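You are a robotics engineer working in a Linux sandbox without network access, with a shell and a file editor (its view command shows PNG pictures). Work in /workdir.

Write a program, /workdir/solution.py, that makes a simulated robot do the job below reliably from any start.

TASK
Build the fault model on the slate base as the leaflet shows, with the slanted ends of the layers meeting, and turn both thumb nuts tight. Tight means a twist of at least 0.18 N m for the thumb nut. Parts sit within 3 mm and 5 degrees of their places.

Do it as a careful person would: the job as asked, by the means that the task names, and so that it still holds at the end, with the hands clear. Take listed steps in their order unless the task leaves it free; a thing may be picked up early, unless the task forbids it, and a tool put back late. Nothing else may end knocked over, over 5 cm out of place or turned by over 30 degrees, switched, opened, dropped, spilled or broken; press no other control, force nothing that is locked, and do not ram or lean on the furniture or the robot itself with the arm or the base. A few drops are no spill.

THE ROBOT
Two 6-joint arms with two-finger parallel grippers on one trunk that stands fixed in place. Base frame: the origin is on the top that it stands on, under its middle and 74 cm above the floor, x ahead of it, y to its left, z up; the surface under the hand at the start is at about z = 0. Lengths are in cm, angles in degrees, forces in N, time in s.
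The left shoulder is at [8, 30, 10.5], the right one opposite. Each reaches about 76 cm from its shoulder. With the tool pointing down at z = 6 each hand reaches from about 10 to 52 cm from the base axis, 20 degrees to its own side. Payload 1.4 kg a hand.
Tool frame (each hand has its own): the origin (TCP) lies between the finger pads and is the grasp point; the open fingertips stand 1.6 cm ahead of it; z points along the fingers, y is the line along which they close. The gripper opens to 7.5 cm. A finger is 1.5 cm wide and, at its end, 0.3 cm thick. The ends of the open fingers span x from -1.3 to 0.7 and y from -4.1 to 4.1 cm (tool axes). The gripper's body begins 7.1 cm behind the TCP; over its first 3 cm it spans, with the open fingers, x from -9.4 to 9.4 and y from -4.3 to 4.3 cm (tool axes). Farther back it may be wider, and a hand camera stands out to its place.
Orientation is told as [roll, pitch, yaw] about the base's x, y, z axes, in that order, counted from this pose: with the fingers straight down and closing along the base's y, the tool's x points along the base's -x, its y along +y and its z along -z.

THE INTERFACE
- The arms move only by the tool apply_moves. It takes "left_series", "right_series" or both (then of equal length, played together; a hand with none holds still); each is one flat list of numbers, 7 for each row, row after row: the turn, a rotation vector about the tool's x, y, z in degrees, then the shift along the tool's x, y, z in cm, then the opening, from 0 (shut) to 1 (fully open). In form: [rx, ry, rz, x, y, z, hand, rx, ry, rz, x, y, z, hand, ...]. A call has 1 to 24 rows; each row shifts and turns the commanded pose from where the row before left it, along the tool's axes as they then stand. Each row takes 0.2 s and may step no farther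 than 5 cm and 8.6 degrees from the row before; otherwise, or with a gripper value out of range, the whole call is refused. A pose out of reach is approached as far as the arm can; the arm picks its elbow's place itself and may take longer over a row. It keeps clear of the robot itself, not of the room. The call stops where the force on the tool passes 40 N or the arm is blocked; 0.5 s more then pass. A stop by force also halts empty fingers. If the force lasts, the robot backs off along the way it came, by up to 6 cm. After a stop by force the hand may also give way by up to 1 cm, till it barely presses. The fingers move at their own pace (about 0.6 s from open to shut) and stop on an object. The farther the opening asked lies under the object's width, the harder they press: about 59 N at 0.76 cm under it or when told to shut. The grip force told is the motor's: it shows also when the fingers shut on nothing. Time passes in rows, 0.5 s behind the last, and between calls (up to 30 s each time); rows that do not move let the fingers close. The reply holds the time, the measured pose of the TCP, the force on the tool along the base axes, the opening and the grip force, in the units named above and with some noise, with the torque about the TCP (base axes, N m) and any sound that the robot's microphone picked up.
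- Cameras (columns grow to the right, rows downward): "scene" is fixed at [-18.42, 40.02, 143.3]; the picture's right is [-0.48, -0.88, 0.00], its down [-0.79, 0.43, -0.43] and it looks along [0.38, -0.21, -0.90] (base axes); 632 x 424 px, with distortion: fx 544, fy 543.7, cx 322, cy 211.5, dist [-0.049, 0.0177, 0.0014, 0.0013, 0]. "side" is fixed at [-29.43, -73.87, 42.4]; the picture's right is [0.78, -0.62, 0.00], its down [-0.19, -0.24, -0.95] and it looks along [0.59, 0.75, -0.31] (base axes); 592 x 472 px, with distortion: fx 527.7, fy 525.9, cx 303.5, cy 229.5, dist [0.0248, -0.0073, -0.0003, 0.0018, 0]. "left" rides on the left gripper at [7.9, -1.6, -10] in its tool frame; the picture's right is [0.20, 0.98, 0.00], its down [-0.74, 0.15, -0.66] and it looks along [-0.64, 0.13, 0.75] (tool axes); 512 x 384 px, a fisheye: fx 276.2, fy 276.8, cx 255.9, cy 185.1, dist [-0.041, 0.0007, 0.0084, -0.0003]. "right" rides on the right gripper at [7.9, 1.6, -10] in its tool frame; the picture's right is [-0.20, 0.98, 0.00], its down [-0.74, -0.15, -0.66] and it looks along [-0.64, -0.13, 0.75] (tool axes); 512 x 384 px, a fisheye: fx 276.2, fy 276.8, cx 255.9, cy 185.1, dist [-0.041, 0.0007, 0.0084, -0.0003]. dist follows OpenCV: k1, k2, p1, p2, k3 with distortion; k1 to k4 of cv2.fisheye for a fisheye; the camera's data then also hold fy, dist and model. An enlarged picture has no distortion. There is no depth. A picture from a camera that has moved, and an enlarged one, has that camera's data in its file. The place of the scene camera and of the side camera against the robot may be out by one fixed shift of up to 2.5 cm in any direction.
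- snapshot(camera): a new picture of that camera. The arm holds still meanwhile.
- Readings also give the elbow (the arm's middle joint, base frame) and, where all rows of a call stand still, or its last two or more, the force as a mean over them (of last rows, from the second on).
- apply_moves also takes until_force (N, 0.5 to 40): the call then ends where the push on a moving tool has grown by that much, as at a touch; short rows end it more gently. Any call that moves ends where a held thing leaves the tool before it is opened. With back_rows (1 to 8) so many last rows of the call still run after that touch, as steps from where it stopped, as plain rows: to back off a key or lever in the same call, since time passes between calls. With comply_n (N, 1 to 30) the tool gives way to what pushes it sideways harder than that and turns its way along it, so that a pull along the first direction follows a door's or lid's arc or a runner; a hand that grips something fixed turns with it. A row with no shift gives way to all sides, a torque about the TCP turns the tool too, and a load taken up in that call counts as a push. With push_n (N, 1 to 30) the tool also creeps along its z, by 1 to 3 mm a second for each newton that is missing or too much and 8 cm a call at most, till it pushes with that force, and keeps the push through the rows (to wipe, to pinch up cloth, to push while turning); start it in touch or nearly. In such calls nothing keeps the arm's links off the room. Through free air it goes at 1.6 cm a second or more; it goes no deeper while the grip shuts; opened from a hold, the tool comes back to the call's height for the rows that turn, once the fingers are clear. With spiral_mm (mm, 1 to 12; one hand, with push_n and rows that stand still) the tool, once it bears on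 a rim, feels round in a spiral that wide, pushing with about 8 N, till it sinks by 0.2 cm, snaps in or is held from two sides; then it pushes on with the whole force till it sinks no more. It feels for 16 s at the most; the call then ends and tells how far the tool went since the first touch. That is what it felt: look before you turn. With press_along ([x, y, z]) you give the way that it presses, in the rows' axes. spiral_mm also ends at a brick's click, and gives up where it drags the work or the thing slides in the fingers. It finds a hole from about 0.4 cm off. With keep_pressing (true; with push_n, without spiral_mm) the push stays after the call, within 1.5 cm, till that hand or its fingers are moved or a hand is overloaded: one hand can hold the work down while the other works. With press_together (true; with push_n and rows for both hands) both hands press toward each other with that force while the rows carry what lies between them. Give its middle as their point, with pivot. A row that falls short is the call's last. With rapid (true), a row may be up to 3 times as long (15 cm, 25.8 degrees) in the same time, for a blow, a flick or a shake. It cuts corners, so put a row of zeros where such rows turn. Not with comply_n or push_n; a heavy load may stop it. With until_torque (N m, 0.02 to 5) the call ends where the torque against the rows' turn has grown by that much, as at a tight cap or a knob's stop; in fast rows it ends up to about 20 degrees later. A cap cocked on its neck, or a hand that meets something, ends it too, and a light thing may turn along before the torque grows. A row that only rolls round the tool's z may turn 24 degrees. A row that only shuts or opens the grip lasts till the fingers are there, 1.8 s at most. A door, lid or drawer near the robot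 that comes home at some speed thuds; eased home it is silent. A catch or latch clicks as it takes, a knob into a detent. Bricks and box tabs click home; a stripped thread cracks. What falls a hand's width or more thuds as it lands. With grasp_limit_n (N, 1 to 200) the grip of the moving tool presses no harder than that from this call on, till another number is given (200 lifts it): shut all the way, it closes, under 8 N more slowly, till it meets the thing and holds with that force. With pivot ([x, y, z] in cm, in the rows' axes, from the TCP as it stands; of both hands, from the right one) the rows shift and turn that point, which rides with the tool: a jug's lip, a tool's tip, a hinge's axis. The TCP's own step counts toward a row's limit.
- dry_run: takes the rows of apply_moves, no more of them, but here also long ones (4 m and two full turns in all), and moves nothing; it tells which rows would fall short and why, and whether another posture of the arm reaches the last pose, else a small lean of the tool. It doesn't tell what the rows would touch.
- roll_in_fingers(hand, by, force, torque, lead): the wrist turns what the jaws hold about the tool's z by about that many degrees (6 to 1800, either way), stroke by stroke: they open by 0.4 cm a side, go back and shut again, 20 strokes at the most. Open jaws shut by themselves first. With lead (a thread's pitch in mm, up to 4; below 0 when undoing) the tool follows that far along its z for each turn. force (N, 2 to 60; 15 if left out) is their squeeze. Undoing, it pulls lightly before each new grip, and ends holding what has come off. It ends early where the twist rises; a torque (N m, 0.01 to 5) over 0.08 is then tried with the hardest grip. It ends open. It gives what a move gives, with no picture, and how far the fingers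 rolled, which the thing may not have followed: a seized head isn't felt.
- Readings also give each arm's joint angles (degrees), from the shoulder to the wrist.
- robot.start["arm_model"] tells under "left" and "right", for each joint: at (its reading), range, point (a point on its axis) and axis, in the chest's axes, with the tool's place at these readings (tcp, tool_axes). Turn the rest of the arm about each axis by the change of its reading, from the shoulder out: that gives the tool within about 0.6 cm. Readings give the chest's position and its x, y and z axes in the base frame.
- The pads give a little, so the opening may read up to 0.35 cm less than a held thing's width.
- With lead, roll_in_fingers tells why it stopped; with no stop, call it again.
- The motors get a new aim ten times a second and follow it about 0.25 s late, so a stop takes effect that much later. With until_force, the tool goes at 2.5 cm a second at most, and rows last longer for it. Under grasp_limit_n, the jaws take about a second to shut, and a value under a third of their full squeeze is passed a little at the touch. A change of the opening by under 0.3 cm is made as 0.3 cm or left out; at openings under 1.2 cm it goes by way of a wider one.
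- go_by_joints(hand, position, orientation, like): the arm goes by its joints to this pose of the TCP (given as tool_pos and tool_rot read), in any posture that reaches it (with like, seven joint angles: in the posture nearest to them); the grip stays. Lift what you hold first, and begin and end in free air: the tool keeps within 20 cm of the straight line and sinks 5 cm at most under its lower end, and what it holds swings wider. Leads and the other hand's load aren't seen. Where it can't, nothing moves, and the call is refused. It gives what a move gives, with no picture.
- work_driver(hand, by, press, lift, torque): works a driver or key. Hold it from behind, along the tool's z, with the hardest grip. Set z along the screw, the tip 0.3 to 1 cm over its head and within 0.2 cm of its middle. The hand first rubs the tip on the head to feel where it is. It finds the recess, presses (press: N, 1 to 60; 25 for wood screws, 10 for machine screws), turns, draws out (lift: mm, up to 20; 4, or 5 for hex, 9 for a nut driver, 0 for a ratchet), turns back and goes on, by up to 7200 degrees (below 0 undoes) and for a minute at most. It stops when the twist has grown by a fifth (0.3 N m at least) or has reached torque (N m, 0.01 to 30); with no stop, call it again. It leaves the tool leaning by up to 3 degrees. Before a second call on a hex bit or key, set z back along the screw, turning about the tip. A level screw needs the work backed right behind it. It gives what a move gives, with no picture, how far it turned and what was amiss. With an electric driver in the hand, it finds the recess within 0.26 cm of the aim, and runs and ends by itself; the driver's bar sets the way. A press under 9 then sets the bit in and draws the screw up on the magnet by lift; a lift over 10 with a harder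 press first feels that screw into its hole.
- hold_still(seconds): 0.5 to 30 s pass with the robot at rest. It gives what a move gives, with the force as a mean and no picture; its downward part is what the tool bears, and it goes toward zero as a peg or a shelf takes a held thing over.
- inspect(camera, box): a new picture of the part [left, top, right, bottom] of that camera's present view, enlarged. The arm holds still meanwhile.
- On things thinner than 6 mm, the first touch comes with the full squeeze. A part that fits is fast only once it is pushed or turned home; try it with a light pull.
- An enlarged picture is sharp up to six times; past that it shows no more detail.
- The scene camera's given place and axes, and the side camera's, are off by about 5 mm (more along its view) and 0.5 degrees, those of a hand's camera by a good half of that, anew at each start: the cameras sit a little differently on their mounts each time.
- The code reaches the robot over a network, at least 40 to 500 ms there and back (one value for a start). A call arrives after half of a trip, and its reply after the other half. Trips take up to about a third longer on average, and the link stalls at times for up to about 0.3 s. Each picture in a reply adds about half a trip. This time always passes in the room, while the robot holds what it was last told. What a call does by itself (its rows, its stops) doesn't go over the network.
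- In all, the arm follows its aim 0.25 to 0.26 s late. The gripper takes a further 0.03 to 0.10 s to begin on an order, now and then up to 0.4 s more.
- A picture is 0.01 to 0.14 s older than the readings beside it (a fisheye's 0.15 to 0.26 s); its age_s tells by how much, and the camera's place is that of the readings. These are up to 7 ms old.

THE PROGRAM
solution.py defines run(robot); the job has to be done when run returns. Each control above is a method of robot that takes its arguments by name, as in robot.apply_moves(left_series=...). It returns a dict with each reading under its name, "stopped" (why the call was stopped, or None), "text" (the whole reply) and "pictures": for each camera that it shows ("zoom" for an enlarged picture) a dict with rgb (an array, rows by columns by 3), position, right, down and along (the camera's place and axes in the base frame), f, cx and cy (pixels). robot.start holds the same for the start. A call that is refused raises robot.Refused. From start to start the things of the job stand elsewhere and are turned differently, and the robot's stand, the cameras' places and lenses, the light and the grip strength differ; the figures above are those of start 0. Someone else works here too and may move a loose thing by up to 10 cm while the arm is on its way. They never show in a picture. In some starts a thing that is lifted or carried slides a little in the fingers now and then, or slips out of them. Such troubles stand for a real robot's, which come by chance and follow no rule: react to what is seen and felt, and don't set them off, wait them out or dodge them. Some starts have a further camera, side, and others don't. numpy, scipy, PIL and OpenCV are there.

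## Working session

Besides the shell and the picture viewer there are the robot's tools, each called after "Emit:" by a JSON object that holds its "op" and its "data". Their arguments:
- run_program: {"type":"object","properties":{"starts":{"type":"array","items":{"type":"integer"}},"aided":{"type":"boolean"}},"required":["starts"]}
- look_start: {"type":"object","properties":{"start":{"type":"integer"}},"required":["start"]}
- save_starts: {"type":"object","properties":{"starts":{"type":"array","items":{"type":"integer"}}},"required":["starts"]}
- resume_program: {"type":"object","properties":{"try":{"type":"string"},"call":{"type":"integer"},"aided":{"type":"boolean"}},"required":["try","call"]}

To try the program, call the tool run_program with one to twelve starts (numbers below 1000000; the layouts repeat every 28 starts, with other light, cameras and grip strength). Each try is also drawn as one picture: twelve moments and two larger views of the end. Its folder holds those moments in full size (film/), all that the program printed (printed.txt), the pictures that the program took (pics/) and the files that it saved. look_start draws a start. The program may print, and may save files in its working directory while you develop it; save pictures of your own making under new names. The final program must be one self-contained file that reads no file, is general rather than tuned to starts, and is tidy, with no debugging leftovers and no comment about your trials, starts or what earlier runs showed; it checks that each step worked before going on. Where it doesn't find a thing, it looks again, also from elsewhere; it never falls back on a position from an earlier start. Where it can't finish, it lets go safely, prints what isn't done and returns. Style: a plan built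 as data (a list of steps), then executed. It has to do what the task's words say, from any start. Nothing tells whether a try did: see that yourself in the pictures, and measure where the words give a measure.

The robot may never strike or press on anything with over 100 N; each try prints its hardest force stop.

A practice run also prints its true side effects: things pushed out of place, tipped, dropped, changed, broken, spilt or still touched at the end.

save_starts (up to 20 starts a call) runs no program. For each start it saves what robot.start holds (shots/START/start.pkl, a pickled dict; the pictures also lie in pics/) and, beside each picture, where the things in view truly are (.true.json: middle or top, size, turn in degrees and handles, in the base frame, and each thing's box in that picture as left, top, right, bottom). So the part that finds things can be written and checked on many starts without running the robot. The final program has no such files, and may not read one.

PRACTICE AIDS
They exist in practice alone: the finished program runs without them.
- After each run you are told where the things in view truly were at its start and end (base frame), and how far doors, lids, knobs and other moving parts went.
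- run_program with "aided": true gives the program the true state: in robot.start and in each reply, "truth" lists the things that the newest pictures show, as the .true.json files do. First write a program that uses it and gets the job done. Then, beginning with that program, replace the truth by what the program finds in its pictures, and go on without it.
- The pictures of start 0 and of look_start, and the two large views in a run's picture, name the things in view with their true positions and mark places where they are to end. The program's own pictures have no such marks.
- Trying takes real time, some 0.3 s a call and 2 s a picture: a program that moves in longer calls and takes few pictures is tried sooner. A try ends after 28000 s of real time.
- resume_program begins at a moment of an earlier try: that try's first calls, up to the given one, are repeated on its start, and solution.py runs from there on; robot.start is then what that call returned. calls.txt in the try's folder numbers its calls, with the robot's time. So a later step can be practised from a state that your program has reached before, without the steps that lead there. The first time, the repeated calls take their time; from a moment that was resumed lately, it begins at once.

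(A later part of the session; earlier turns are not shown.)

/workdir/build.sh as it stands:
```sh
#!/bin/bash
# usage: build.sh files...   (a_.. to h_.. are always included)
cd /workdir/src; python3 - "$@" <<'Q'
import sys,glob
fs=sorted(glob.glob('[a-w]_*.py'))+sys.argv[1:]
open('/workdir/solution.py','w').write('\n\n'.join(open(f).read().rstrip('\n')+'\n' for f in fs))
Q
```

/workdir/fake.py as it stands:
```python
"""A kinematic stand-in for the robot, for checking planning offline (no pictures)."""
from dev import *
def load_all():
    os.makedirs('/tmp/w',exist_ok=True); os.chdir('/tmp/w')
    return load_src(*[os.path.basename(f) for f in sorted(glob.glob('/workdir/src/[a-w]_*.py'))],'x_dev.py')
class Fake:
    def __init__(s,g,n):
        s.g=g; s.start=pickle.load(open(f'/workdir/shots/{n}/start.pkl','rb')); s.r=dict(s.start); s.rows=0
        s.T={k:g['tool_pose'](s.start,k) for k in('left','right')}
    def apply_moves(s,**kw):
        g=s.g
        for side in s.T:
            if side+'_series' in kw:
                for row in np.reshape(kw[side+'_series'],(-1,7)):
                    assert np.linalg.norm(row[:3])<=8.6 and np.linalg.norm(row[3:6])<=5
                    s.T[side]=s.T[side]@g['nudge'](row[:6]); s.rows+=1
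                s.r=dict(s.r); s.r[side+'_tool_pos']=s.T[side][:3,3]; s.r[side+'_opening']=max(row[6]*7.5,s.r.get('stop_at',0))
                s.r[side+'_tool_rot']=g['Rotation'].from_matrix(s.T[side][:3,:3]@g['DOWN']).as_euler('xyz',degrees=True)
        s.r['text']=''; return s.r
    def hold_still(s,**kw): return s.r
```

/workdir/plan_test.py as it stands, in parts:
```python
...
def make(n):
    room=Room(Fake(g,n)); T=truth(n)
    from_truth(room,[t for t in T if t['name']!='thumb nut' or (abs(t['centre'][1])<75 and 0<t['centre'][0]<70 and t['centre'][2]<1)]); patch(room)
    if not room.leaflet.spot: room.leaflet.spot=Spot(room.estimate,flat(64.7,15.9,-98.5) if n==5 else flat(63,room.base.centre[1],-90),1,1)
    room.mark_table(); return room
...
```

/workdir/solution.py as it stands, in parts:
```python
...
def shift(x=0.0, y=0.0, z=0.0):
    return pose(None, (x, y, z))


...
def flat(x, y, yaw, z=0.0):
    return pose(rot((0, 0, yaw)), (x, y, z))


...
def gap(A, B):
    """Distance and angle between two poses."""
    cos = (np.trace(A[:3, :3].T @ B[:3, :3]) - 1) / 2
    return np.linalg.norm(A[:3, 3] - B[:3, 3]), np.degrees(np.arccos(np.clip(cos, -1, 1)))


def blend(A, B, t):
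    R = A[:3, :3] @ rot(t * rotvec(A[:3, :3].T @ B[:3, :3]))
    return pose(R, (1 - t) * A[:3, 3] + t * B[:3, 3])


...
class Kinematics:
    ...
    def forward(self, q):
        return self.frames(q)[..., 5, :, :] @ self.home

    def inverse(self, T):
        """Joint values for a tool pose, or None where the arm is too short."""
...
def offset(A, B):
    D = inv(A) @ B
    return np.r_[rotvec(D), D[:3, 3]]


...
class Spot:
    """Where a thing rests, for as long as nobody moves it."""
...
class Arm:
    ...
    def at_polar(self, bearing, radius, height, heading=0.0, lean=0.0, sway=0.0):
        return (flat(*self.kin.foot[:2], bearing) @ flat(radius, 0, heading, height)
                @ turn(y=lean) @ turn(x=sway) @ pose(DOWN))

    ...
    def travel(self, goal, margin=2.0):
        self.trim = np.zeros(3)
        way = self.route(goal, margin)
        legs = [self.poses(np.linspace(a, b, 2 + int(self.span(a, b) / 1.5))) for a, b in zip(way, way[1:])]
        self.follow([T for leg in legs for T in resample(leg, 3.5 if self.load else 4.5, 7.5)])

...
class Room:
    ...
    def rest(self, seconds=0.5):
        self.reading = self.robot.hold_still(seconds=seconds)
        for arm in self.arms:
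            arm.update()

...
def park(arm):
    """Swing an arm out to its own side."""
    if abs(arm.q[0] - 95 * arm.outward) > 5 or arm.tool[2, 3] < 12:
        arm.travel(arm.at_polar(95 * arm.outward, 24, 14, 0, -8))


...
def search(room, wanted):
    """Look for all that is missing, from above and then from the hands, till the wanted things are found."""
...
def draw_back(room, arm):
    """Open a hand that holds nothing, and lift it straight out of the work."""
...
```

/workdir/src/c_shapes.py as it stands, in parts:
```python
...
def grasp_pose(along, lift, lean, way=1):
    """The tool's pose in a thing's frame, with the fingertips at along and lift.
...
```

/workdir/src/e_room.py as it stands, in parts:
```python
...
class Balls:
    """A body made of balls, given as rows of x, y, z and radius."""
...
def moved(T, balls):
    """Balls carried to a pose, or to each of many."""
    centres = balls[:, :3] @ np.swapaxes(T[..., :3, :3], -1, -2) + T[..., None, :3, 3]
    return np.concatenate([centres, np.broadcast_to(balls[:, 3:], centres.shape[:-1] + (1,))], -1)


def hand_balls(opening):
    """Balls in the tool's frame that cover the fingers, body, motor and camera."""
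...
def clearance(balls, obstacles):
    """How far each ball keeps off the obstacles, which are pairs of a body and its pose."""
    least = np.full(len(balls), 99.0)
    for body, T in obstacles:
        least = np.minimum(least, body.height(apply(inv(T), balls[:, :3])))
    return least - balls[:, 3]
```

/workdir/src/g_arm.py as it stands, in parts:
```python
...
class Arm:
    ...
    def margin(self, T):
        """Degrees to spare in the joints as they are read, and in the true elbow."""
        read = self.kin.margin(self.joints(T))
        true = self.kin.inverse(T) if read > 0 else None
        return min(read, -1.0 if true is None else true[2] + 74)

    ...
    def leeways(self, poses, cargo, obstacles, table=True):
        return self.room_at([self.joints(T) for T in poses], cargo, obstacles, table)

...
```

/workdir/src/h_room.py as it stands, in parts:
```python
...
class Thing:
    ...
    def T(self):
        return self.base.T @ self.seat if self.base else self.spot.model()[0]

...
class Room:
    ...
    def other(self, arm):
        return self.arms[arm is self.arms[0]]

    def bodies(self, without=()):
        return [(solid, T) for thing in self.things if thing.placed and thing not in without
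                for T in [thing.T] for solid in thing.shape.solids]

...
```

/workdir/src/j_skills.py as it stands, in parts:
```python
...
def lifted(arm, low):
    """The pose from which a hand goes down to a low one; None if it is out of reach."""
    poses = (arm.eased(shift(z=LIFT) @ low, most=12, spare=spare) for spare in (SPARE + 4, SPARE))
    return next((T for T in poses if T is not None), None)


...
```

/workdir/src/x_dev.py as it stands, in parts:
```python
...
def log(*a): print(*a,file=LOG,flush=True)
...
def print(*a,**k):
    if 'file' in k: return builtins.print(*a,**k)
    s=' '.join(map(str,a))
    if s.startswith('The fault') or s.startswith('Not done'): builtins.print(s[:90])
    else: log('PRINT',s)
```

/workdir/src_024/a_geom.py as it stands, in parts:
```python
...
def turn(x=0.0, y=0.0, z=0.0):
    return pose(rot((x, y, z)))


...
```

View /workdir/shots/26/pics/000_scene.png

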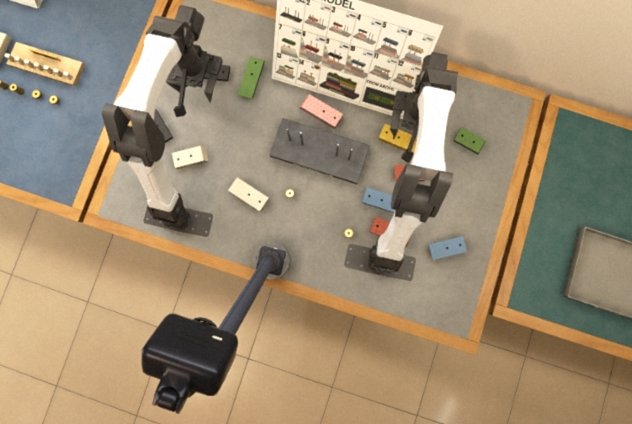

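```bash
cd /workdir && cat > /tmp/t26.py <<'Q'
import sys; sys.path.insert(0,'/workdir')
from plan_test import *
room=make(26)
for thing in (room.layers[1],room.nuts[1]):
  print(thing.name,thing.centre)
  sh=thing.shape
  if thing in room.layers: G=[((along,lean,way),grasp_pose(sh.middle[0]+way*along,sh.top/5,lean,way)) for along in (0,2,-2,3.5,-3.5) for lean in (-45,-30,-20,-10,0,15,30,45,55,65) for way in (1,-1)]
  else: G=[((h,lean),turn(z=h)@grasp_pose(-0.1,0.3,lean)) for lean in (-30,-20,0,20,40,55) for h in range(0,360,30)]
  for arm in room.arms:
    for k,gr in G:
        low=thing.T@gr; m=arm.margin(low)
        if m>0:
            high=lifted(arm,low)
            ob=room.fixtures+room.bodies([thing]); hb=moved(low,hand_balls(sh.apertures[-1]))
            print(arm.side,k,round(m,1),high is not None,'obst %.1f own %.1f other %.1f'%(clearance(hb,ob).min(),clearance(hb,[(Balls(arm.pedestal),np.eye(4))]).min(),clearance(hb,[(Balls(room.other(arm).pedestal),np.eye(4))]).min()),arm.leeways([low],hand_balls(sh.apertures[-1]),ob,False))
Q
python3 /tmp/t26.py; sed -n 1,30p src/j_skills.py; cat t_guard2.py | head -60
```

```text
left red layer [ 15.2 -31.3   0.8]
left (0, 45, 1) 33.3 True obst 0.6 own 34.1 other -3.8 [-4.78]
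left (0, 55, 1) 51.4 True obst 0.9 own 33.7 other -3.3 [-4.32]
left (0, 65, 1) 63.9 True obst 0.5 own 33.9 other -2.3 [-3.29]
left (2, 45, 1) 42.3 True obst 1.0 own 32.3 other -3.3 [-4.33]
left (2, 55, 1) 58.3 True obst 0.8 own 31.9 other -2.2 [-3.27]
left (2, 65, 1) 65.2 True obst 0.4 own 32.1 other -0.9 [-1.87]
left (-2, 45, 1) 22.3 True obst 0.2 own 35.9 other -3.7 [-4.71]
left (-2, 55, 1) 43.6 True obst 0.4 own 35.5 other -3.8 [-4.79]
left (-2, 65, 1) 57.3 True obst 0.6 own 35.7 other -3.3 [-4.35]
left (3.5, 30, 1) 10.9 True obst 1.1 own 32.5 other -3.8 [-4.8]
left (3.5, 45, 1) 48.2 True obst 1.0 own 30.9 other -2.6 [-3.6]
left (3.5, 55, 1) 63.1 True obst 0.7 own 30.5 other -1.2 [-2.23]
left (3.5, 65, 1) 64.5 True obst 0.4 own 30.7 other 0.1 [-0.99]
left (-3.5, 45, 1) 11.0 True obst 0.3 own 37.3 other -3.3 [-4.37]
left (-3.5, 55, 1) 37.0 True obst 0.2 own 36.9 other -3.6 [-4.66]
left (-3.5, 65, 1) 52.0 True obst 0.3 own 37.1 other -3.7 [-4.77]
right (0, -45, 1) 23.8 True obst -1.2 own -2.0 other 48.5 [-2.14]
right (0, -45, -1) 23.2 True obst -1.2 own -1.2 other 33.5 [-1.34]
right (0, -30, 1) 25.5 True obst 0.8 own -1.8 other 48.4 [-1.9]
right (0, -30, -1) 25.4 True obst 0.8 own -1.5 other 36.1 [-1.6]
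right (0, -20, 1) 23.6 True obst 0.6 own -2.4 other 46.1 [-2.44]
right (0, -20, -1) 24.4 True obst 0.6 own -2.1 other 37.2 [-2.18]
right (0, -10, 1) 21.7 True obst 0.0 own -2.7 other 43.7 [-2.8]
right (0, -10, -1) 22.3 True obst 0.3 own -2.6 other 38.5 [-2.65]
right (0, 0, 1) 20.7 True obst 0.1 own -2.9 other 41.3 [-2.89]
right (0, 0, -1) 21.0 True obst 0.1 own -2.8 other 40.0 [-2.89]
right (0, 15, 1) 18.6 True obst 0.4 own -3.0 other 38.1 [-3.03]
right (0, 15, -1) 19.3 True obst 0.3 own -2.9 other 42.7 [-2.96]
right (2, -45, 1) 25.6 True obst -1.0 own -2.3 other 46.6 [-2.38]
right (2, -45, -1) 25.1 True obst -1.0 own -1.7 other 35.3 [-1.77]
right (2, -30, 1) 22.8 True obst 0.2 own -2.7 other 46.4 [-2.76]
right (2, -30, -1) 23.8 True obst 0.4 own -2.5 other 38.0 [-2.57]
right (2, -20, 1) 21.0 True obst -0.0 own -2.9 other 44.3 [-2.93]
right (2, -20, -1) 21.7 True obst 0.2 own -2.8 other 39.1 [-2.86]
right (2, -10, 1) 20.1 True obst 0.2 own -2.8 other 41.9 [-2.86]
right (2, -10, -1) 20.5 True obst -0.1 own -2.8 other 40.3 [-2.88]
right (2, 0, 1) 20.0 True obst 0.4 own -2.8 other 39.5 [-2.88]
right (2, 0, -1) 20.2 True obst 0.3 own -2.9 other 41.8 [-2.89]
right (2, 15, 1) 10.9 True obst 0.2 own -3.1 other 36.3 [-3.17]
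right (2, 15, -1) 14.6 True obst 0.3 own -3.0 other 44.5 [-3.07]
right (-2, -45, 1) 21.9 True obst -1.2 own -1.8 other 50.4 [-1.93]
right (-2, -45, -1) 21.3 True obst -0.8 own -0.6 other 31.8 [-0.77]
right (-2, -30, 1) 25.0 True obst 0.8 own -1.3 other 50.3 [-1.41]
right (-2, -30, -1) 24.9 True obst 0.6 own -1.1 other 34.2 [-1.13]
right (-2, -20, 1) 26.1 True obst 1.0 own -1.4 other 47.9 [-1.41]
right (-2, -20, -1) 26.2 True obst 1.0 own -1.3 other 35.4 [-1.3]
right (-2, -10, 1) 23.8 True obst 0.9 own -2.0 other 45.5 [-2.08]
right (-2, -10, -1) 24.5 True obst 1.1 own -1.7 other 36.6 [-1.77]
right (-2, 0, 1) 21.8 True obst 0.3 own -2.6 other 43.1 [-2.62]
right (-2, 0, -1) 22.2 True obst 0.4 own -2.3 other 38.1 [-2.41]
right (-2, 15, 1) 21.0 True obst 0.1 own -2.9 other 39.9 [-2.91]
right (-2, 15, -1) 21.0 True obst 0.1 own -2.8 other 40.8 [-2.9]
right (-2, 30, 1) 3.9 True obst 0.4 own -3.0 other 37.4 [-3.06]
right (-2, 30, -1) 7.8 True obst 0.2 own -3.0 other 43.8 [-3.04]
right (3.5, -45, 1) 24.0 True obst -1.0 own -2.6 other 45.1 [-2.69]
right (3.5, -45, -1) 25.2 True obst -0.3 own -2.4 other 36.6 [-2.49]
right (3.5, -30, 1) 20.5 True obst 0.0 own -2.9 other 45.0 [-2.98]
right (3.5, -30, -1) 21.4 True obst 0.1 own -2.9 other 39.4 [-2.95]
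right (3.5, -20, 1) 19.3 True obst 0.2 own -2.7 other 43.0 [-2.8]
right (3.5, -20, -1) 20.0 True obst -0.1 own -2.8 other 40.5 [-2.9]
right (3.5, -10, 1) 19.1 True obst 0.3 own -2.7 other 40.5 [-2.78]
right (3.5, -10, -1) 19.5 True obst 0.4 own -2.7 other 41.7 [-2.77]
right (3.5, 0, 1) 19.8 True obst 0.2 own -2.9 other 38.1 [-2.89]
right (3.5, 0, -1) 19.9 True obst 0.3 own -2.8 other 43.2 [-2.88]
right (3.5, 15, 1) 2.6 True obst 0.5 own -3.4 other 35.0 [-3.42]
right (3.5, 15, -1) 6.0 True obst 0.2 own -3.3 other 45.9 [-3.37]
right (-3.5, -45, 1) 20.4 True obst -1.2 own -1.6 other 51.8 [-1.73]
right (-3.5, -45, -1) 19.8 True obst -0.3 own 0.1 other 30.5 [-0.33]
right (-3.5, -30, 1) 24.6 True obst 0.7 own -1.4 other 51.7 [-1.47]
right (-3.5, -30, -1) 24.4 True obst 0.5 own -0.8 other 32.9 [-0.79]
right (-3.5, -20, 1) 26.4 True obst 0.7 own -1.4 other 49.3 [-1.4]
right (-3.5, -20, -1) 26.5 True obst 1.0 own -1.4 other 34.0 [-1.41]
right (-3.5, -10, 1) 25.6 True obst 0.9 own -1.2 other 46.8 [-1.2]
right (-3.5, -10, -1) 26.4 True obst 1.0 own -1.4 other 35.2 [-1.38]
right (-3.5, 0, 1) 22.9 True obst 1.0 own -2.0 other 44.4 [-1.99]
right (-3.5, 0, -1) 23.4 True obst 1.0 own -1.6 other 36.7 [-1.68]
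right (-3.5, 15, 1) 21.1 True obst 0.1 own -2.8 other 41.3 [-2.8]
right (-3.5, 15, -1) 21.1 True obst 0.3 own -2.6 other 39.4 [-2.68]
right (-3.5, 30, 1) 13.3 True obst 0.1 own -2.9 other 38.8 [-2.95]
right (-3.5, 30, -1) 17.6 True obst 0.0 own -2.9 other 42.4 [-2.98]
thumb nut [ 12.2  -19.5    0.98]
left (60, -30) 5.4 True obst 0.5 own 27.9 other -2.0 [-3.09]
left (90, -30) 4.2 True obst 0.5 own 33.6 other -3.1 [-4.1]
left (300, -30) 15.3 True obst 1.5 own 29.9 other 1.5 [0.49]
left (60, -20) 3.8 True obst 0.5 own 28.6 other -1.8 [-2.84]
left (90, -20) 6.9 True obst 0.7 own 33.7 other -2.3 [-3.37]
left (300, -20) 13.0 True obst 1.8 own 30.3 other -0.8 [-1.82]
left (90, 0) 7.5 True obst 1.0 own 33.9 other -2.0 [-3.03]
left (270, 0) 4.3 True obst 1.9 own 34.0 other -0.9 [-1.9]
left (300, 0) 7.0 True obst 1.7 own 31.6 other -4.9 [-5.88]
left (90, 20) 0.2 True obst 1.5 own 34.1 other -1.9 [-2.9]
left (120, 20) 20.7 True obst 1.5 own 31.9 other -2.9 [-3.89]
left (150, 20) 33.9 True obst 0.6 own 26.9 other -1.8 [-2.78]
left (180, 20) 39.2 True obst 0.2 own 25.2 other -2.9 [-3.89]
left (210, 20) 36.1 True obst 0.1 own 25.9 other -1.4 [-2.43]
left (240, 20) 25.0 True obst 0.8 own 29.9 other -0.9 [-2.02]
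left (270, 20) 6.8 True obst 1.4 own 33.8 other -1.0 [-2.06]
left (120, 40) 36.2 True obst 0.8 own 30.8 other 0.9 [-0.1]
left (150, 40) 62.9 True obst 0.7 own 24.5 other 0.3 [-0.79]
left (180, 40) 73.3 True obst 0.2 own 22.0 other -0.6 [-1.67]
left (210, 40) 69.1 True obst 0.1 own 23.1 other -0.9 [-1.98]
left (240, 40) 45.9 True obst 0.8 own 28.3 other -1.4 [-2.45]
left (270, 40) 2.1 True obst 1.0 own 33.6 other -1.6 [-2.62]
left (120, 55) 34.2 True obst 0.3 own 30.4 other 1.6 [0.26]
left (150, 55) 52.9 True obst 0.9 own 23.8 other 0.5 [-0.62]
left (180, 55) 54.5 True obst 0.2 own 21.1 other -0.4 [-1.54]
left (210, 55) 60.3 True obst 0.1 own 22.3 other -0.9 [-1.98]
left (240, 55) 38.5 True obst 0.6 own 27.9 other -1.8 [-2.86]
right (0, -30) 20.7 True obst 0.4 own -0.5 other 23.5 [-0.56]
right (30, -30) 24.2 True obst -0.1 own -0.8 other 24.2 [-0.95]
right (60, -30) 28.1 True obst 0.5 own -2.0 other 27.9 [-2.09]
right (90, -30) 17.8 True obst 0.5 own -3.1 other 33.6 [-3.1]
right (120, -30) 8.5 True obst -3.1 own -5.8 other 35.4 [-7.04]
right (180, -30) 10.2 True obst -1.7 own -4.6 other 37.2 [-5.66]
right (210, -30) 20.4 True obst 0.4 own -0.9 other 36.4 [-0.97]
right (240, -30) 27.3 True obst 0.6 own -0.5 other 35.6 [-0.58]
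right (270, -30) 23.3 True obst 0.7 own 0.5 other 34.5 [0.37]
right (300, -30) 20.1 True obst 1.5 own 1.5 other 29.9 [0.67]
right (330, -30) 19.2 True obst 0.9 own 0.5 other 25.0 [0.39]
right (0, -20) 25.6 True obst 0.2 own -0.8 other 25.3 [-0.75]
right (30, -20) 27.6 True obst -0.1 own -0.8 other 25.4 [-0.96]
right (60, -20) 26.6 True obst 0.5 own -1.8 other 28.6 [-1.84]
right (90, -20) 17.9 True obst 0.7 own -2.3 other 33.7 [-2.37]
right (120, -20) 11.4 True obst -2.8 own -5.9 other 35.3 [-6.43]
right (180, -20) 12.4 True obst -1.7 own -4.6 other 34.9 [-5.38]
right (210, -20) 19.8 True obst 0.2 own -1.0 other 34.7 [-1.02]
right (240, -20) 28.6 True obst 1.0 own -0.5 other 35.2 [-0.65]
right (270, -20) 27.0 True obst 2.1 own -0.0 other 34.3 [-0.03]
right (300, -20) 25.2 True obst 1.8 own -0.8 other 30.3 [-0.82]
right (330, -20) 24.6 True obst 0.9 own -0.5 other 26.1 [-0.47]
right (0, 0) 29.0 True obst -0.1 own -4.1 other 28.7 [-4.1]
right (30, 0) 26.8 True obst -0.1 own -0.9 other 28.4 [-1.03]
right (60, 0) 23.9 True obst 0.6 own -1.2 other 30.4 [-1.35]
right (90, 0) 15.3 True obst 1.0 own -2.0 other 33.9 [-2.03]
right (210, 0) 21.6 True obst 0.1 own -1.3 other 29.9 [-1.31]
right (240, 0) 24.6 True obst 0.9 own -0.6 other 32.3 [-0.78]
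right (270, 0) 27.4 True obst 1.9 own -0.9 other 34.0 [-0.9]
right (300, 0) 29.3 True obst 1.7 own -4.9 other 31.6 [-4.88]
right (330, 0) 29.9 True obst 0.8 own -5.5 other 28.8 [-5.52]
right (0, 20) 19.9 True obst -0.4 own -3.5 other 32.6 [-3.51]
right (30, 20) 22.4 True obst 0.3 own -0.9 other 32.0 [-0.99]
right (60, 20) 14.2 True obst 0.7 own -0.7 other 32.6 [-0.85]
right (240, 20) 22.1 True obst 0.8 own -0.9 other 29.9 [-1.02]
right (270, 20) 21.7 True obst 1.4 own -1.0 other 33.8 [-1.06]
right (300, 20) 19.4 True obst -0.7 own -4.7 other 33.2 [-4.75]
right (330, 20) 18.7 True obst -0.7 own -6.6 other 32.0 [-6.65]
right (0, 40) 14.0 True obst 0.0 own -2.9 other 36.8 [-4.38]
right (30, 40) 9.2 True obst 0.5 own -1.1 other 35.9 [-1.16]
right (270, 40) 17.4 True obst 1.0 own -1.6 other 33.6 [-1.63]
right (300, 40) 12.7 True obst -0.9 own -3.6 other 35.0 [-5.09]
right (330, 40) 5.8 True obst -3.5 own -7.4 other 35.6 [-7.44]
right (300, 55) 4.1 False obst -1.4 own -5.6 other 35.3 [-6.96]
# ---------------------------------------------------------------- taking and putting down

LIFT = 4.5
IN_FINGERS = leeway(1.5, 3, 1.5, 0.4, 0.2, 0.3)


def lifted(arm, low):
    """The pose from which a hand goes down to a low one; None if it is out of reach."""
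    poses = (arm.eased(shift(z=LIFT) @ low, most=12, spare=spare) for spare in (SPARE + 4, SPARE))
    return next((T for T in poses if T is not None), None)


def can_take(room, arm, thing, T, grasp, spare):
    """The jaws' aperture with which an arm can take a thing at pose T, or put it there; else None.

    It needs spare degrees in the joints, and a fifth of that in cm all round.
    """
    low = T @ grasp
    high = lifted(arm, low) if arm.margin(low) >= SPARE + spare else None
    if high is None:
        return None
    obstacles = room.fixtures + room.bodies([thing])
    for aperture in thing.shape.apertures:
        if arm.leeways([low, blend(low, high, 0.4), high], hand_balls(aperture), obstacles, False).min() > 0.2 * spare:
            return aperture
    return None


def approach(room, arm, thing, above, aperture):
    """Go to a pose above a thing and make sure of its place."""
import sys,time,re,collections; sys.path.insert(0,'/workdir')
from fake import *
g=load_all(); globals().update(g)
room=Room(Fake(g,0)); data=pickle.load(open('/workdir/guard.pkl','rb'))
H=hand_balls(7.5)
rows=[]
for side,T,P,w,short,k in data:
    arm=room.arms[side=='right']
    for TT,bl in ([(T,1),(P,0)] if w else [(T,0)]):
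        q=arm.kin.inverse(TT); fr=arm.kin.frames(q); links=link_balls(arm.kin,fr); hand=moved(TT,H); allb=np.vstack([hand,links[3:]])
        mast=clearance(allb,room.fixtures[:2]); r=np.hypot(*(allb[:,:2]-arm.kin.foot[:2]).T)
        foot=np.hypot(r,np.maximum(0,allb[:,2]-10.5))-allb[:,3]; foot[len(H):]+=50
        sh,el=links[0,:3],links[4,:3]; t=np.clip((hand[:,:3]-sh)@(el-sh)/((el-sh)@(el-sh)),0,1); up=np.linalg.norm(hand[:,:3]-sh-t[:,None]*(el-sh),axis=1)-hand[:,3]
        rows.append((bl,w is not None,short,mast.min(),foot.min(),up.min(),mast.argmin(),foot.argmin(),up.argmin(),*allb[mast.argmin(),:3],allb[foot.argmin(),2],t[up.argmin()]))
R=np.array(rows); B=R[R[:,0]==1]; F=R[R[:,0]==0]
print('foot-limited'); b=B[(B[:,3]>4)]; print(len(b),np.percentile(b[:,4],[0,10,50,90,97,100])); print(b[np.argsort(-b[:,4])][:14,2:])
print('mast'); b=B[(B[:,3]<=4)&(B[:,4]>8)]; print(len(b),np.percentile(b[:,3],[0,10,50,90,97,100])); print(b[np.argsort(-b[:,3])][:14,2:])
print('free',np.percentile(F[:,3:6],[0,1,3,10,30],axis=0))
```

```bash
cd /workdir && grep -l dry_run src/*.py; cat src/x_exp10.py; cat t_guard.py | head -40; ls runs | tr '\n' ' '; grep -h -m3 "meet the robot" runs/0*/log.txt | cut -c1-500 | head -4
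```

```text
src/x_exp10.py
src/x_exp9.py
import re
def run(robot):
    room=Room(robot); look_round_=[draw_back(room,a) for a in room.arms]
    room.base.spot=Spot(room.estimate,flat(45,0,90),1,1); room.leaflet.spot=Spot(room.estimate,flat(70,0,-90),1,1)
    for a in room.arms: park(a)
    out=[]; rng=np.random.default_rng(int(abs(robot.start['left_tool_pos'][0])*100))
    for arm in room.arms:
        arm.travel(arm.at_polar(-25*arm.outward,30,16,0,-12)); room.rest()
        n=0;t0=time.time()
        while n<350:
            def rnd(lo,hi): return arm.at_polar(rng.uniform(-100,60)*arm.outward,rng.uniform(lo,hi),rng.uniform(1.5,18),rng.uniform(-115,115),rng.uniform(-20,15),rng.uniform(-10,10))@turn(y=-rng.uniform(-20,40))
            def room_(T):
                q=arm.kin.inverse(T)
                return -9 if arm.kin.margin(q)<2 else arm.room_at([q-arm.model.errors()[0]],hand_balls(7.5),room.fixtures,False)[0]
            B=rnd(8,36)
            if not -3<room_(B)<1.5 : continue
            A=shift(*rng.normal(0,4,3))@B@turn(*rng.normal(0,6,3))
            if room_(A)<6 or A[2,3]<1.5 or gap(A,B)[0]>11: continue
            # a way to A by joints
            qs=np.linspace(arm.kin.inverse(arm.command),arm.kin.inverse(A),9)[1:]
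            if arm.room_at(qs,hand_balls(7.5),room.fixtures,False).min()<4: continue
            poses=list(arm.kin.forward(qs))+[blend(A,B,t) for t in np.linspace(0,1,17)[1:]]
            if min(arm.kin.margin(arm.kin.inverse(T)) for T in poses)<1: continue
            last=arm.command; rows=[]
            for T in poses: rows+=[*map(float,offset(last,T)),1.0]; last=T
            try: text=robot.dry_run(**{arm.side+'_series':rows})['text']
            except Exception as e: log(e); continue
            out.append((arm.side,poses,text)); n+=1
            if n<6: log(text)
        log(time.time()-t0)
        park(arm)
    pickle.dump(out,open('guard.pkl','wb'))
import sys,time,re,collections; sys.path.insert(0,'/workdir')
from fake import *
g=load_all(); globals().update(g)
room=Room(Fake(g,0))
out=pickle.load(open('/workdir/runs/022_start28/guard.pkl','rb'))
C=collections.Counter(); data=[]
for side,poses,text in out:
    arm=room.arms[side=='right']
    m=re.search(r'\(row (\d+): ([^;]*); short by ([\d.]+) cm and ([\d.]+)',text)
    C[m.group(2) if m else text[:40]]+=1
    k=int(m.group(1))-1 if m else 23
    data.append((side,poses[k],poses[k-1],m.group(2) if m else None,float(m.group(3)) if m else 0,k))
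print(C)
def parts(arm,T):
    q=arm.kin.inverse(T); fr=arm.kin.frames(q); links=link_balls(arm.kin,fr); hand=moved(T,hand_balls(7.5))
    mast=clearance(np.vstack([hand,links[3:]]),room.fixtures[:2]); feet=clearance(hand,room.fixtures[2:]); 
    own=np.linalg.norm(hand[:,None,:3]-links[None,:4,:3],axis=2)-hand[:,3:]-links[None,:4,3]
    return mast.min(),mast.argmin(),feet.min(),feet.argmin(),own.min(),np.vstack([hand,links[3:]])[mast.argmin(),:3]
for why in C:
    print(why); n=0
    for side,T,P,w,short,k in data:
        if w==why and n<25:
            n+=1; p=parts(room.arms[side=='right'],T); print('  ',side[0],k,short,*[round(float(v),1) for v in p[:5]],p[5],T[:3,3])
ok=np.array([parts(room.arms[side=='right'],T)[:5] for side,T,P,w,short,k in data if w is None]); print(np.percentile(ok[:,[0,2,4]],[0,1,5,20],axis=0))
pickle.dump(data,open('/workdir/guard.pkl','wb'))
002_start1 004_start1 005_start2 006_start19 007_start15 007_start19 008_start1 009_start1 010_start1 010_start15 011_start19 012_start19 013_start19 014_start19 015_start19 016_start19 017_start19 018_start19 019_start28 019_start31 019_start32 019_start33 019_start34 019_start35 019_start37 019_start38 019_start40 019_start41 019_start49 019_start52 020_start109 020_start32 020_start38 020_start49 021_start109 022_start28 023_start56 023_start57 023_start58 023_start59 023_start60 023_start61 023_start62 023_start63 023_start64 023_start65 023_start77 023_start81 024_start84 024_start85 024_start86 024_start87 024_start88 024_start89 024_start90 024_start91 024_start92 024_start93 024_start94 024_start95 DRY left hand would fall short: row 1 (row 1: the arm would meet the robot's body; short by 0.5 cm and 0.0 degrees; no clear posture reaches the last pose from here; it does with the tool turned by [-9.0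, 12.0, 0.0] degrees about the base axes)
left hand out of reach, approached as far as the arm can: row 1 (row 1: the arm would meet the robot's body; short by 0.5 cm and 0.0 degrees)
right hand would fall short: row 23, 24 (row 23: the arm would meet the robot's body; short by 0.6 cm and 0.0 degrees; no clear posture reaches the last pose from here)
   !! 769.8 right out of reach ["right hand out of reach, approached as far as the arm can: row 21 (row 21: the arm would meet the robot's body; short by 0.4 cm and 6.0 degrees)"]
```

```bash
cd /workdir && cat > src/x_exp11.py <<'Q'
import re
def run(robot):
    room=Room(robot); [draw_back(room,a) for a in room.arms]
    room.base.spot=Spot(room.estimate,flat(34.1,-6.2,-96),1,1); room.leaflet.spot=Spot(room.estimate,flat(60.9,-9,-96),1,1)
    l,nut=room.layers[1],room.nuts[1]
    l.spot=Spot(room.estimate,flat(15.2,-31.3,-100)@turn(z=180)@shift(-l.shape.middle[0]),1,1); nut.spot=Spot(room.estimate,flat(12.2,-19.5,-87),1,1)
    for a in room.arms: park(a)
    out=[]
    for arm in room.arms:
        arm.travel(arm.at_polar(-60,40,22,0,-30) if arm.side=='left' else arm.at_polar(0,22,16,0,0)); room.rest()
        for thing in (l,nut):
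            sh=thing.shape
            if thing is l: G=[((along,lean,way),grasp_pose(sh.middle[0]+way*along,sh.top/5,lean,way)) for along in (0,2,-2,4,-4) for lean in (-40,-30,-20,0,30,45,55,65) for way in (1,-1)]
            else: G=[((h,lean),turn(z=h)@grasp_pose(-0.1,0.3,lean)) for lean in (-30,-20,0,20,40,55) for h in range(0,360,30)]
            for key,gr in G:
                low=thing.T@gr
                if arm.margin(low)<1: continue
                high=shift(z=4.5)@low; ob=room.fixtures; hb=hand_balls(sh.apertures[-1])
                lee=arm.leeways([low,high],hb,ob,False)
                As=[shift(x,y,z)@high for x in (0,4,8,12) for y in (0,6) for z in (0,5)]
                As=[A for A in As if arm.margin(A)>1]
                if not As or lee.min()<-4.5: continue
                A=max(As,key=lambda A:min(3,arm.leeways([A],hb,ob,False)[0])-0.05*gap(A,high)[0])
                qs=np.linspace(arm.kin.inverse(arm.command),arm.kin.inverse(A),9)[1:]
                poses=list(arm.kin.forward(qs))+[blend(A,high,t) for t in np.linspace(0,1,11)[1:]]+[blend(high,low,t) for t in np.linspace(0,1,7)[1:]]
                last=arm.command; rows=[]
                for T in poses: rows+=[*map(float,offset(last,T)),sh.apertures[-1]/7.5]; last=T
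                try: text=robot.dry_run(**{arm.side+'_series':rows})['text']
                except Exception as e: log(e); continue
                m=re.search(r'\(row (\d+): ([^;]*); short by ([\d.]+) cm and ([\d.]+)',text)
                k=int(m.group(1))-1 if m else 23
                log(thing.name[:5],arm.side,key,lee,'OK' if not m else (k,m.group(2)[-12:],m.group(3),round(float(arm.leeways([poses[k]],hb,ob,False)[0]),1)))
                out.append((arm.side,poses,text))
        park(arm)
    log(text)
    pickle.dump(out,open('guard.pkl','wb'))
Q
./build.sh x_dev.py x_exp11.py && python3 -m py_compile solution.py && echo ok
```

```text
ok
```

Emit:
{"op": "run_program", "data": {"starts": [26]}}

```text
start 26: the program crashed; ended at 18 s after 15 calls; force stops 0; side effects: none; picture: runs/026_start26/film.png
truly, at the start (base frame, cm): slate base middle [34.1, -6.2, 6.7], turned -96.0 degrees; pink layer middle [46.2, -3.9, 1.2], turned 70.0 degrees; red layer middle [15.2, -31.3, 0.8], turned -100.0 degrees; black layer middle [31.6, 43.1, 0.7], turned 45.0 degrees; blue layer middle [23.6, -26.7, 0.8], turned -96.0 degrees; cream layer middle [24.4, 30.8, 1.0], turned -63.0 degrees; green layer middle [46.8, -49.2, 0.7], turned -108.0 degrees; red layer middle [33.2, -33.3, 0.8], turned -78.0 degrees; black layer middle [51.9, 30.7, 0.7], turned -84.0 degrees; blue layer middle [14.0, -48.0, 0.8], turned -64.0 degrees; cream layer middle [17.1, 11.2, 1.0], turned -111.0 degrees; yellow layer middle [42.5, -28.8, 1.2], turned 78.0 degrees; green layer middle [52.2, 19.0, 0.7], turned -4.0 degrees; thumb nut middle [20.0, -0.5, 0.7], turned 9.0 degrees; thumb nut middle [12.2, -19.5, 0.7], turned -87.0 degrees; leaflet middle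 [60.9, -9.0, 13.3], turned -96.0 degrees
truly, at the end (base frame, cm): slate base middle [34.1, -6.2, 6.7], turned -96.0 degrees; pink layer middle [46.2, -3.9, 1.2], turned 70.0 degrees; red layer middle [15.2, -31.3, 0.8], turned -100.0 degrees; black layer middle [31.6, 43.1, 0.7], turned 45.0 degrees; blue layer middle [23.6, -26.7, 0.8], turned -96.0 degrees; cream layer middle [24.4, 30.8, 1.0], turned -63.0 degrees; green layer middle [46.8, -49.2, 0.7], turned -108.0 degrees; red layer middle [33.2, -33.3, 0.8], turned -78.0 degrees; black layer middle [51.9, 30.7, 0.7], turned -84.0 degrees; blue layer middle [14.0, -48.0, 0.8], turned -64.0 degrees; cream layer middle [17.1, 11.2, 1.0], turned -111.0 degrees; yellow layer middle [42.5, -28.8, 1.2], turned 78.0 degrees; green layer middle [52.2, 19.0, 0.7], turned -4.0 degrees; thumb nut middle [20.0, -0.5, 0.7], turned 9.0 degrees; thumb nut middle [12.2, -19.5, 0.7], turned -87.0 degrees; leaflet middle [60.9, -9.0, 13.3], turned -96.0 degrees
Traceback (most recent call last):
  File "solution.py", line 2333, in run
    lee=arm.leeways([low,high],hb,ob,False)
  File "solution.py", line 1048, in leeways
    return self.room_at([self.joints(T) for T in poses], cargo, obstacles, table)
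           ~~~~~~~~~~~~^^^^^^^^^^^^^^^^^^^^^^^^^^^^^^^^^^^^^^^^^^^^^^^^^^^^^^^^^^
  File "solution.py", line 1035, in room_at
    frames = self.model.stand() @ self.kin.frames(np.array(postures) + self.model.errors()[0])
                                                  ~~~~~~~~^^^^^^^^^^
ValueError: setting an array element with a sequence. The requested array has an inhomogeneous shape after 1 dimensions. The detected shape was (2,) + inhomogeneous part.
```

```bash
cd /workdir && sed -i 's/if arm.margin(low)<1: continue/if arm.margin(low)<1 or arm.margin(shift(z=4.5)@low)<1: continue/' src/x_exp11.py && ./build.sh x_dev.py x_exp11.py && python3 -m py_compile solution.py && echo ok
```

```text
ok
```

Emit:
{"op": "run_program", "data": {"starts": [26], "aided": true}}

```text
start 26: the program ran to its end; ended at 38 s after 115 calls; force stops 0; side effects: none; picture: runs/027_start26/film.png
truly, at the start (base frame, cm): slate base middle [34.1, -6.2, 6.7], turned -96.0 degrees; pink layer middle [46.2, -3.9, 1.2], turned 70.0 degrees; red layer middle [15.2, -31.3, 0.8], turned -100.0 degrees; black layer middle [31.6, 43.1, 0.7], turned 45.0 degrees; blue layer middle [23.6, -26.7, 0.8], turned -96.0 degrees; cream layer middle [24.4, 30.8, 1.0], turned -63.0 degrees; green layer middle [46.8, -49.2, 0.7], turned -108.0 degrees; red layer middle [33.2, -33.3, 0.8], turned -78.0 degrees; black layer middle [51.9, 30.7, 0.7], turned -84.0 degrees; blue layer middle [14.0, -48.0, 0.8], turned -64.0 degrees; cream layer middle [17.1, 11.2, 1.0], turned -111.0 degrees; yellow layer middle [42.5, -28.8, 1.2], turned 78.0 degrees; green layer middle [52.2, 19.0, 0.7], turned -4.0 degrees; thumb nut middle [20.0, -0.5, 0.7], turned 9.0 degrees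; thumb nut middle [12.2, -19.5, 0.7], turned -87.0 degrees; leaflet middle [60.9, -9.0, 13.3], turned -96.0 degrees
truly, at the end (base frame, cm): slate base middle [34.1, -6.2, 6.7], turned -96.0 degrees; pink layer middle [46.2, -3.9, 1.2], turned 70.0 degrees; red layer middle [15.2, -31.3, 0.8], turned -100.0 degrees; black layer middle [31.6, 43.1, 0.7], turned 45.0 degrees; blue layer middle [23.6, -26.7, 0.8], turned -96.0 degrees; cream layer middle [24.4, 30.8, 1.0], turned -63.0 degrees; green layer middle [46.8, -49.2, 0.7], turned -108.0 degrees; red layer middle [33.2, -33.3, 0.8], turned -78.0 degrees; black layer middle [51.9, 30.7, 0.7], turned -84.0 degrees; blue layer middle [14.0, -48.0, 0.8], turned -64.0 degrees; cream layer middle [17.1, 11.2, 1.0], turned -111.0 degrees; yellow layer middle [42.5, -28.8, 1.2], turned 78.0 degrees; green layer middle [52.2, 19.0, 0.7], turned -4.0 degrees; thumb nut middle [20.0, -0.5, 0.7], turned 9.0 degrees; thumb nut middle [12.2, -19.5, 0.7], turned -87.0 degrees; plaster spine middle [41.0, 73.2, 3.0], turned -96.0 degrees
```

```bash
cd /workdir && cut -c1-110 runs/027_start26/log.txt | sed "s/robot's body/B/"
```

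```text
left  left (0, 55, 1) [-4.32 -3.73] (17, 'he other arm', '0.8', -3.7)
left  left (0, 65, 1) [-3.29 -3.12] (16, 'he other arm', '0.3', -2.5)
left  left (2, 45, 1) [-4.33 -3.28] (17, 'he other arm', '0.4', -3.3)
left  left (2, 55, 1) [-3.27 -2.56] (22, "B", '0.7', -3.2)
left  left (2, 65, 1) [-1.87 -1.84] (22, "B", '0.5', -1.8)
left  left (-2, 65, 1) [-4.35 -4.14] (16, 'he other arm', '0.8', -3.4)
left  left (4, 45, 1) [-3.3  -1.93] OK
left  left (4, 55, 1) [-1.86 -1.13] OK
left  left (4, 65, 1) [-0.71 -0.62] OK
thumb left (60, -30) [-3.09 -0.51] (16, "B", '0.9', 0.1)
thumb left (300, -30) [0.49 2.27] OK
thumb left (60, -20) [-2.84 -0.84] (16, "B", '1.0', -0.2)
thumb left (300, -20) [-1.82  0.5 ] OK
thumb left (120, 20) [-3.89 -2.81] OK
thumb left (150, 20) [-2.78 -1.84] (21, "B", '0.8', -2.8)
thumb left (180, 20) [-3.89 -2.81] (16, "B", '0.4', -2.2)
thumb left (210, 20) [-2.43 -1.48] (16, "B", '0.7', -0.8)
thumb left (240, 20) [-2.02 -0.88] (16, "B", '0.6', -0.2)
thumb left (120, 40) [-0.1   1.13] OK
thumb left (150, 40) [-0.79  1.37] OK
thumb left (180, 40) [-1.67  0.67] (16, "B", '0.6', 1.0)
thumb left (210, 40) [-1.98  0.2 ] (15, "B", '0.3', 0.8)
thumb left (240, 40) [-2.45 -0.8 ] (17, "B", '0.9', -0.8)
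thumb left (120, 55) [0.46 2.38] OK
thumb left (150, 55) [-0.62  1.49] OK
thumb left (180, 55) [-1.54  0.66] (16, "B", '0.4', 0.9)
thumb left (210, 55) [-1.98  0.2 ] (16, "B", '0.7', 0.8)
thumb left (240, 55) [-2.86 -0.56] (17, "B", '0.9', -0.6)
left  right (0, -40, 1) [-1.81 -2.18] (15, "B", '1.0', -1.1)
left  right (0, -40, -1) [-1.39 -1.83] (16, "B", '1.0', -1.2)
left  right (0, -30, 1) [-1.9  -2.86] (14, "B", '0.6', -1.0)
left  right (0, -30, -1) [-1.6 -2.5] (15, "B", '1.1', -1.3)
left  right (0, -20, 1) [-2.44 -3.44] (14, "B", '0.9', -1.3)
left  right (0, -20, -1) [-2.18 -3.17] (13, "B", '0.4', -0.7)
left  right (0, 0, 1) [-2.89 -3.91] (13, "B", '0.3', -0.7)
left  right (0, 0, -1) [-2.89 -3.91] (14, "B", '1.0', -1.5)
left  right (2, -40, 1) [-2.35 -3.26] (14, "B", '0.9', -1.2)
left  right (2, -40, -1) [-2.07 -2.97] (14, "B", '0.4', -0.7)
left  right (2, -30, 1) [-2.76 -3.72] (14, "B", '1.1', -1.5)
left  right (2, -30, -1) [-2.57 -3.52] (14, "B", '0.6', -1.2)
left  right (2, -20, 1) [-2.93 -3.92] (13, "B", '0.3', -0.8)
left  right (2, -20, -1) [-2.86 -3.85] (14, "B", '0.7', -1.5)
left  right (2, 0, 1) [-2.88 -3.45] (14, "B", '1.1', -1.2)
left  right (2, 0, -1) [-2.89 -3.64] (14, "B", '1.0', -1.5)
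left  right (-2, -40, 1) [-1.77 -0.93] (16, "B", '0.4', -0.4)
left  right (-2, -40, -1) [-0.71 -0.65] (18, "B", '0.5', -0.6)
left  right (-2, -30, 1) [-1.41 -1.64] (15, "B", '0.5', -0.6)
left  right (-2, -30, -1) [-1.13 -1.22] (17, "B", '1.0', -1.2)
left  right (-2, -20, 1) [-1.41 -2.38] (14, "B", '0.3', -0.6)
left  right (-2, -20, -1) [-1.3  -1.98] (16, "B", '1.0', -1.3)
left  right (-2, 0, 1) [-2.62 -3.64] (13, "B", '0.3', -0.7)
left  right (-2, 0, -1) [-2.41 -3.43] (14, "B", '0.7', -1.1)
left  right (-2, 30, 1) [-3.06 -3.52] (14, "B", '1.1', -1.2)
left  right (-2, 30, -1) [-3.04 -3.72] (13, "B", '0.6', -0.7)
left  right (4, -40, 1) [-2.94 -3.83] (13, "B", '0.3', -0.7)
left  right (4, -40, -1) [-2.84 -3.73] (14, "B", '0.7', -1.4)
left  right (4, -30, 1) [-2.96 -3.91] (13, "B", '0.4', -0.7)
left  right (4, -30, -1) [-2.98 -3.93] (14, "B", '0.9', -1.6)
left  right (4, -20, 1) [-2.71 -3.66] (13, "B", '0.6', -0.5)
left  right (4, -20, -1) [-2.82 -3.82] (14, "B", '1.0', -1.5)
left  right (4, 0, 1) [-2.85 -3.7 ] (13, "B", '0.3', -0.5)
left  right (4, 0, -1) [-2.89 -3.7 ] (13, "B", '0.3', -0.5)
left  right (-4, -40, 1) [-1.62  0.04] (17, "B", '0.7', 0.0)
left  right (-4, -40, -1) [0.17 0.35] OK
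left  right (-4, -30, 1) [-1.46 -0.21] (17, "B", '0.5', -0.2)
left  right (-4, -30, -1) [-0.62  0.24] OK
left  right (-4, -20, 1) [-1.41 -1.  ] (16, "B", '0.4', -0.5)
left  right (-4, -20, -1) [-1.38 -0.54] (18, "B", '0.6', -0.5)
left  right (-4, 0, 1) [-1.73 -2.73] (14, "B", '0.6', -0.9)
left  right (-4, 0, -1) [-1.39 -2.36] (15, "B", '0.6', -0.9)
left  right (-4, 30, 1) [-2.98 -3.93] (13, "B", '0.6', -0.8)
left  right (-4, 30, -1) [-2.96 -3.91] (13, "B", '0.6', -0.7)
thumb right (0, -30) [-0.56  1.37] (15, "B", '0.6', 1.7)
thumb right (30, -30) [-0.95  1.17] (13, "B", '0.4', 2.1)
thumb right (60, -30) [-2.09  0.49] (14, "B", '0.6', 1.1)
thumb right (90, -30) [-3.1 -2.2] (11, "B", '0.5', 1.4)
thumb right (210, -30) [-0.97 -1.36] (15, "B", '0.8', -0.1)
thumb right (240, -30) [-0.58  1.07] (17, "B", '0.4', 1.1)
thumb right (270, -30) [0.37 2.18] OK
thumb right (300, -30) [0.67 1.16] OK
thumb right (330, -30) [0.39 1.32] OK
thumb right (0, -20) [-0.75  0.61] (15, "B", '0.6', 1.1)
thumb right (30, -20) [-0.96  1.16] (13, "B", '0.4', 2.1)
thumb right (60, -20) [-1.84  0.16] (15, "B", '0.9', 1.5)
thumb right (90, -20) [-2.37 -2.15] (13, "B", '0.6', 0.2)
thumb right (210, -20) [-1.02 -1.32] (15, "B", '0.8', -0.1)
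thumb right (240, -20) [-0.65  0.58] (17, "B", '0.4', 0.6)
thumb right (270, -20) [-0.03  1.95] OK
thumb right (300, -20) [-0.82  0.36] OK
thumb right (330, -20) [-0.47  0.51] OK
thumb right (0, 0) [-4.1  -2.16] (16, "B", '0.7', -1.5)
thumb right (30, 0) [-1.03  0.47] (14, "B", '0.8', 1.9)
thumb right (60, 0) [-1.35 -0.02] (13, "B", '0.5', 2.1)
thumb right (90, 0) [-2.03 -1.89] (13, "B", '0.3', 0.5)
thumb right (210, 0) [-1.31 -1.1 ] (14, "B", '0.4', -0.0)
thumb right (240, 0) [-0.78 -0.  ] (14, "B", '0.4', 1.6)
thumb right (270, 0) [-0.9   0.44] OK
thumb right (0, 20) [-3.51 -3.94] (16, "B", '0.9', -3.2)
thumb right (30, 20) [-0.99 -0.77] (13, "B", '0.3', 1.1)
thumb right (60, 20) [-0.85  0.21] (14, "B", '0.6', 1.8)
thumb right (240, 20) [-1.02  0.12] (16, "B", '0.7', 0.3)
thumb right (270, 20) [-1.06 -0.94] (16, "B", '0.6', -0.4)
thumb right (0, 40) [-4.38 -3.69] (13, "B", '0.9', -1.3)
thumb right (30, 40) [-1.16 -1.42] (15, "B", '1.0', -0.1)
thumb right (270, 40) [-1.63 -2.14] (14, "B", '0.7', -0.4)
right hand would fall short: row 15, 16, 17, 18, 19, 20, 21, 22, 23, 24 (row 15: the arm would meet the robot'
```

```bash
cd /workdir && python3 - <<'Q'
import pickle,re,collections
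C=collections.Counter()
for f in ('runs/022_start28/guard.pkl','runs/027_start26/guard.pkl'):
    for s,p,t in pickle.load(open(f,'rb')):
        C[re.sub(r'(N, )+','',re.sub(r'-?[\d.]+','N',t)).replace('left','S').replace('right','S')[:330]]+=1
for k,v in C.most_common(): print(v,k)
Q
grep -h "DRY" runs/*/log.txt | sed 's/[-0-9.]\+/N/g' | sort | uniq -c | cut -c1-330 | head; cat src/x_exp9.py | head -30
```

```text
458 every row is in reach
253 S hand would fall short: row N (row N: the arm would meet the robot's body; short by N cm and N degrees; no clear posture reaches the last pose from here; it does with the tool turned by [N] degrees about the base axes)
85 S hand would fall short: row N (row N: the arm would meet the robot's body; short by N cm and N degrees; no clear posture reaches the last pose from here)
5 S hand would fall short: row N (row N: the arm would meet the robot's body; short by N cm and N degrees; another posture of the arm reaches the last pose)
4 S hand would fall short: row N (row N: the arm would meet the other arm; short by N cm and N degrees; no clear posture reaches the last pose from here; it does with the tool turned by [N] degrees about the base axes)
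      1 DRY left hand would fall short: row N (row N: the arm would meet the robot's body; short by N cm and N degrees; no clear posture reaches the last pose from here; it does with the tool turned by [N, N, N] degrees about the base axes)
def run(robot):
    room=load_room(robot,'/workdir/runs/020_start109/room07.pkl'); room.rest()
    orig=robot.apply_moves
    class P:
        def __getattr__(s,k): return getattr(robot,k)
        def apply_moves(s,**kw):
            d=robot.dry_run(**{k:v for k,v in kw.items() if k.endswith('series')})
            r=orig(**kw)
            if 'out of reach' in r['text']: log('DRY',d['text']); log('REAL',r['text'])
            return r
    room.robot=P()
    try:
        recover(room); build_layer(room,room.layers[0])
    except Exception: log(traceback.format_exc())
    a=room.arms[0]; log(a.q,a.kin.limits.T,a.model.errors(),a.tool)
```

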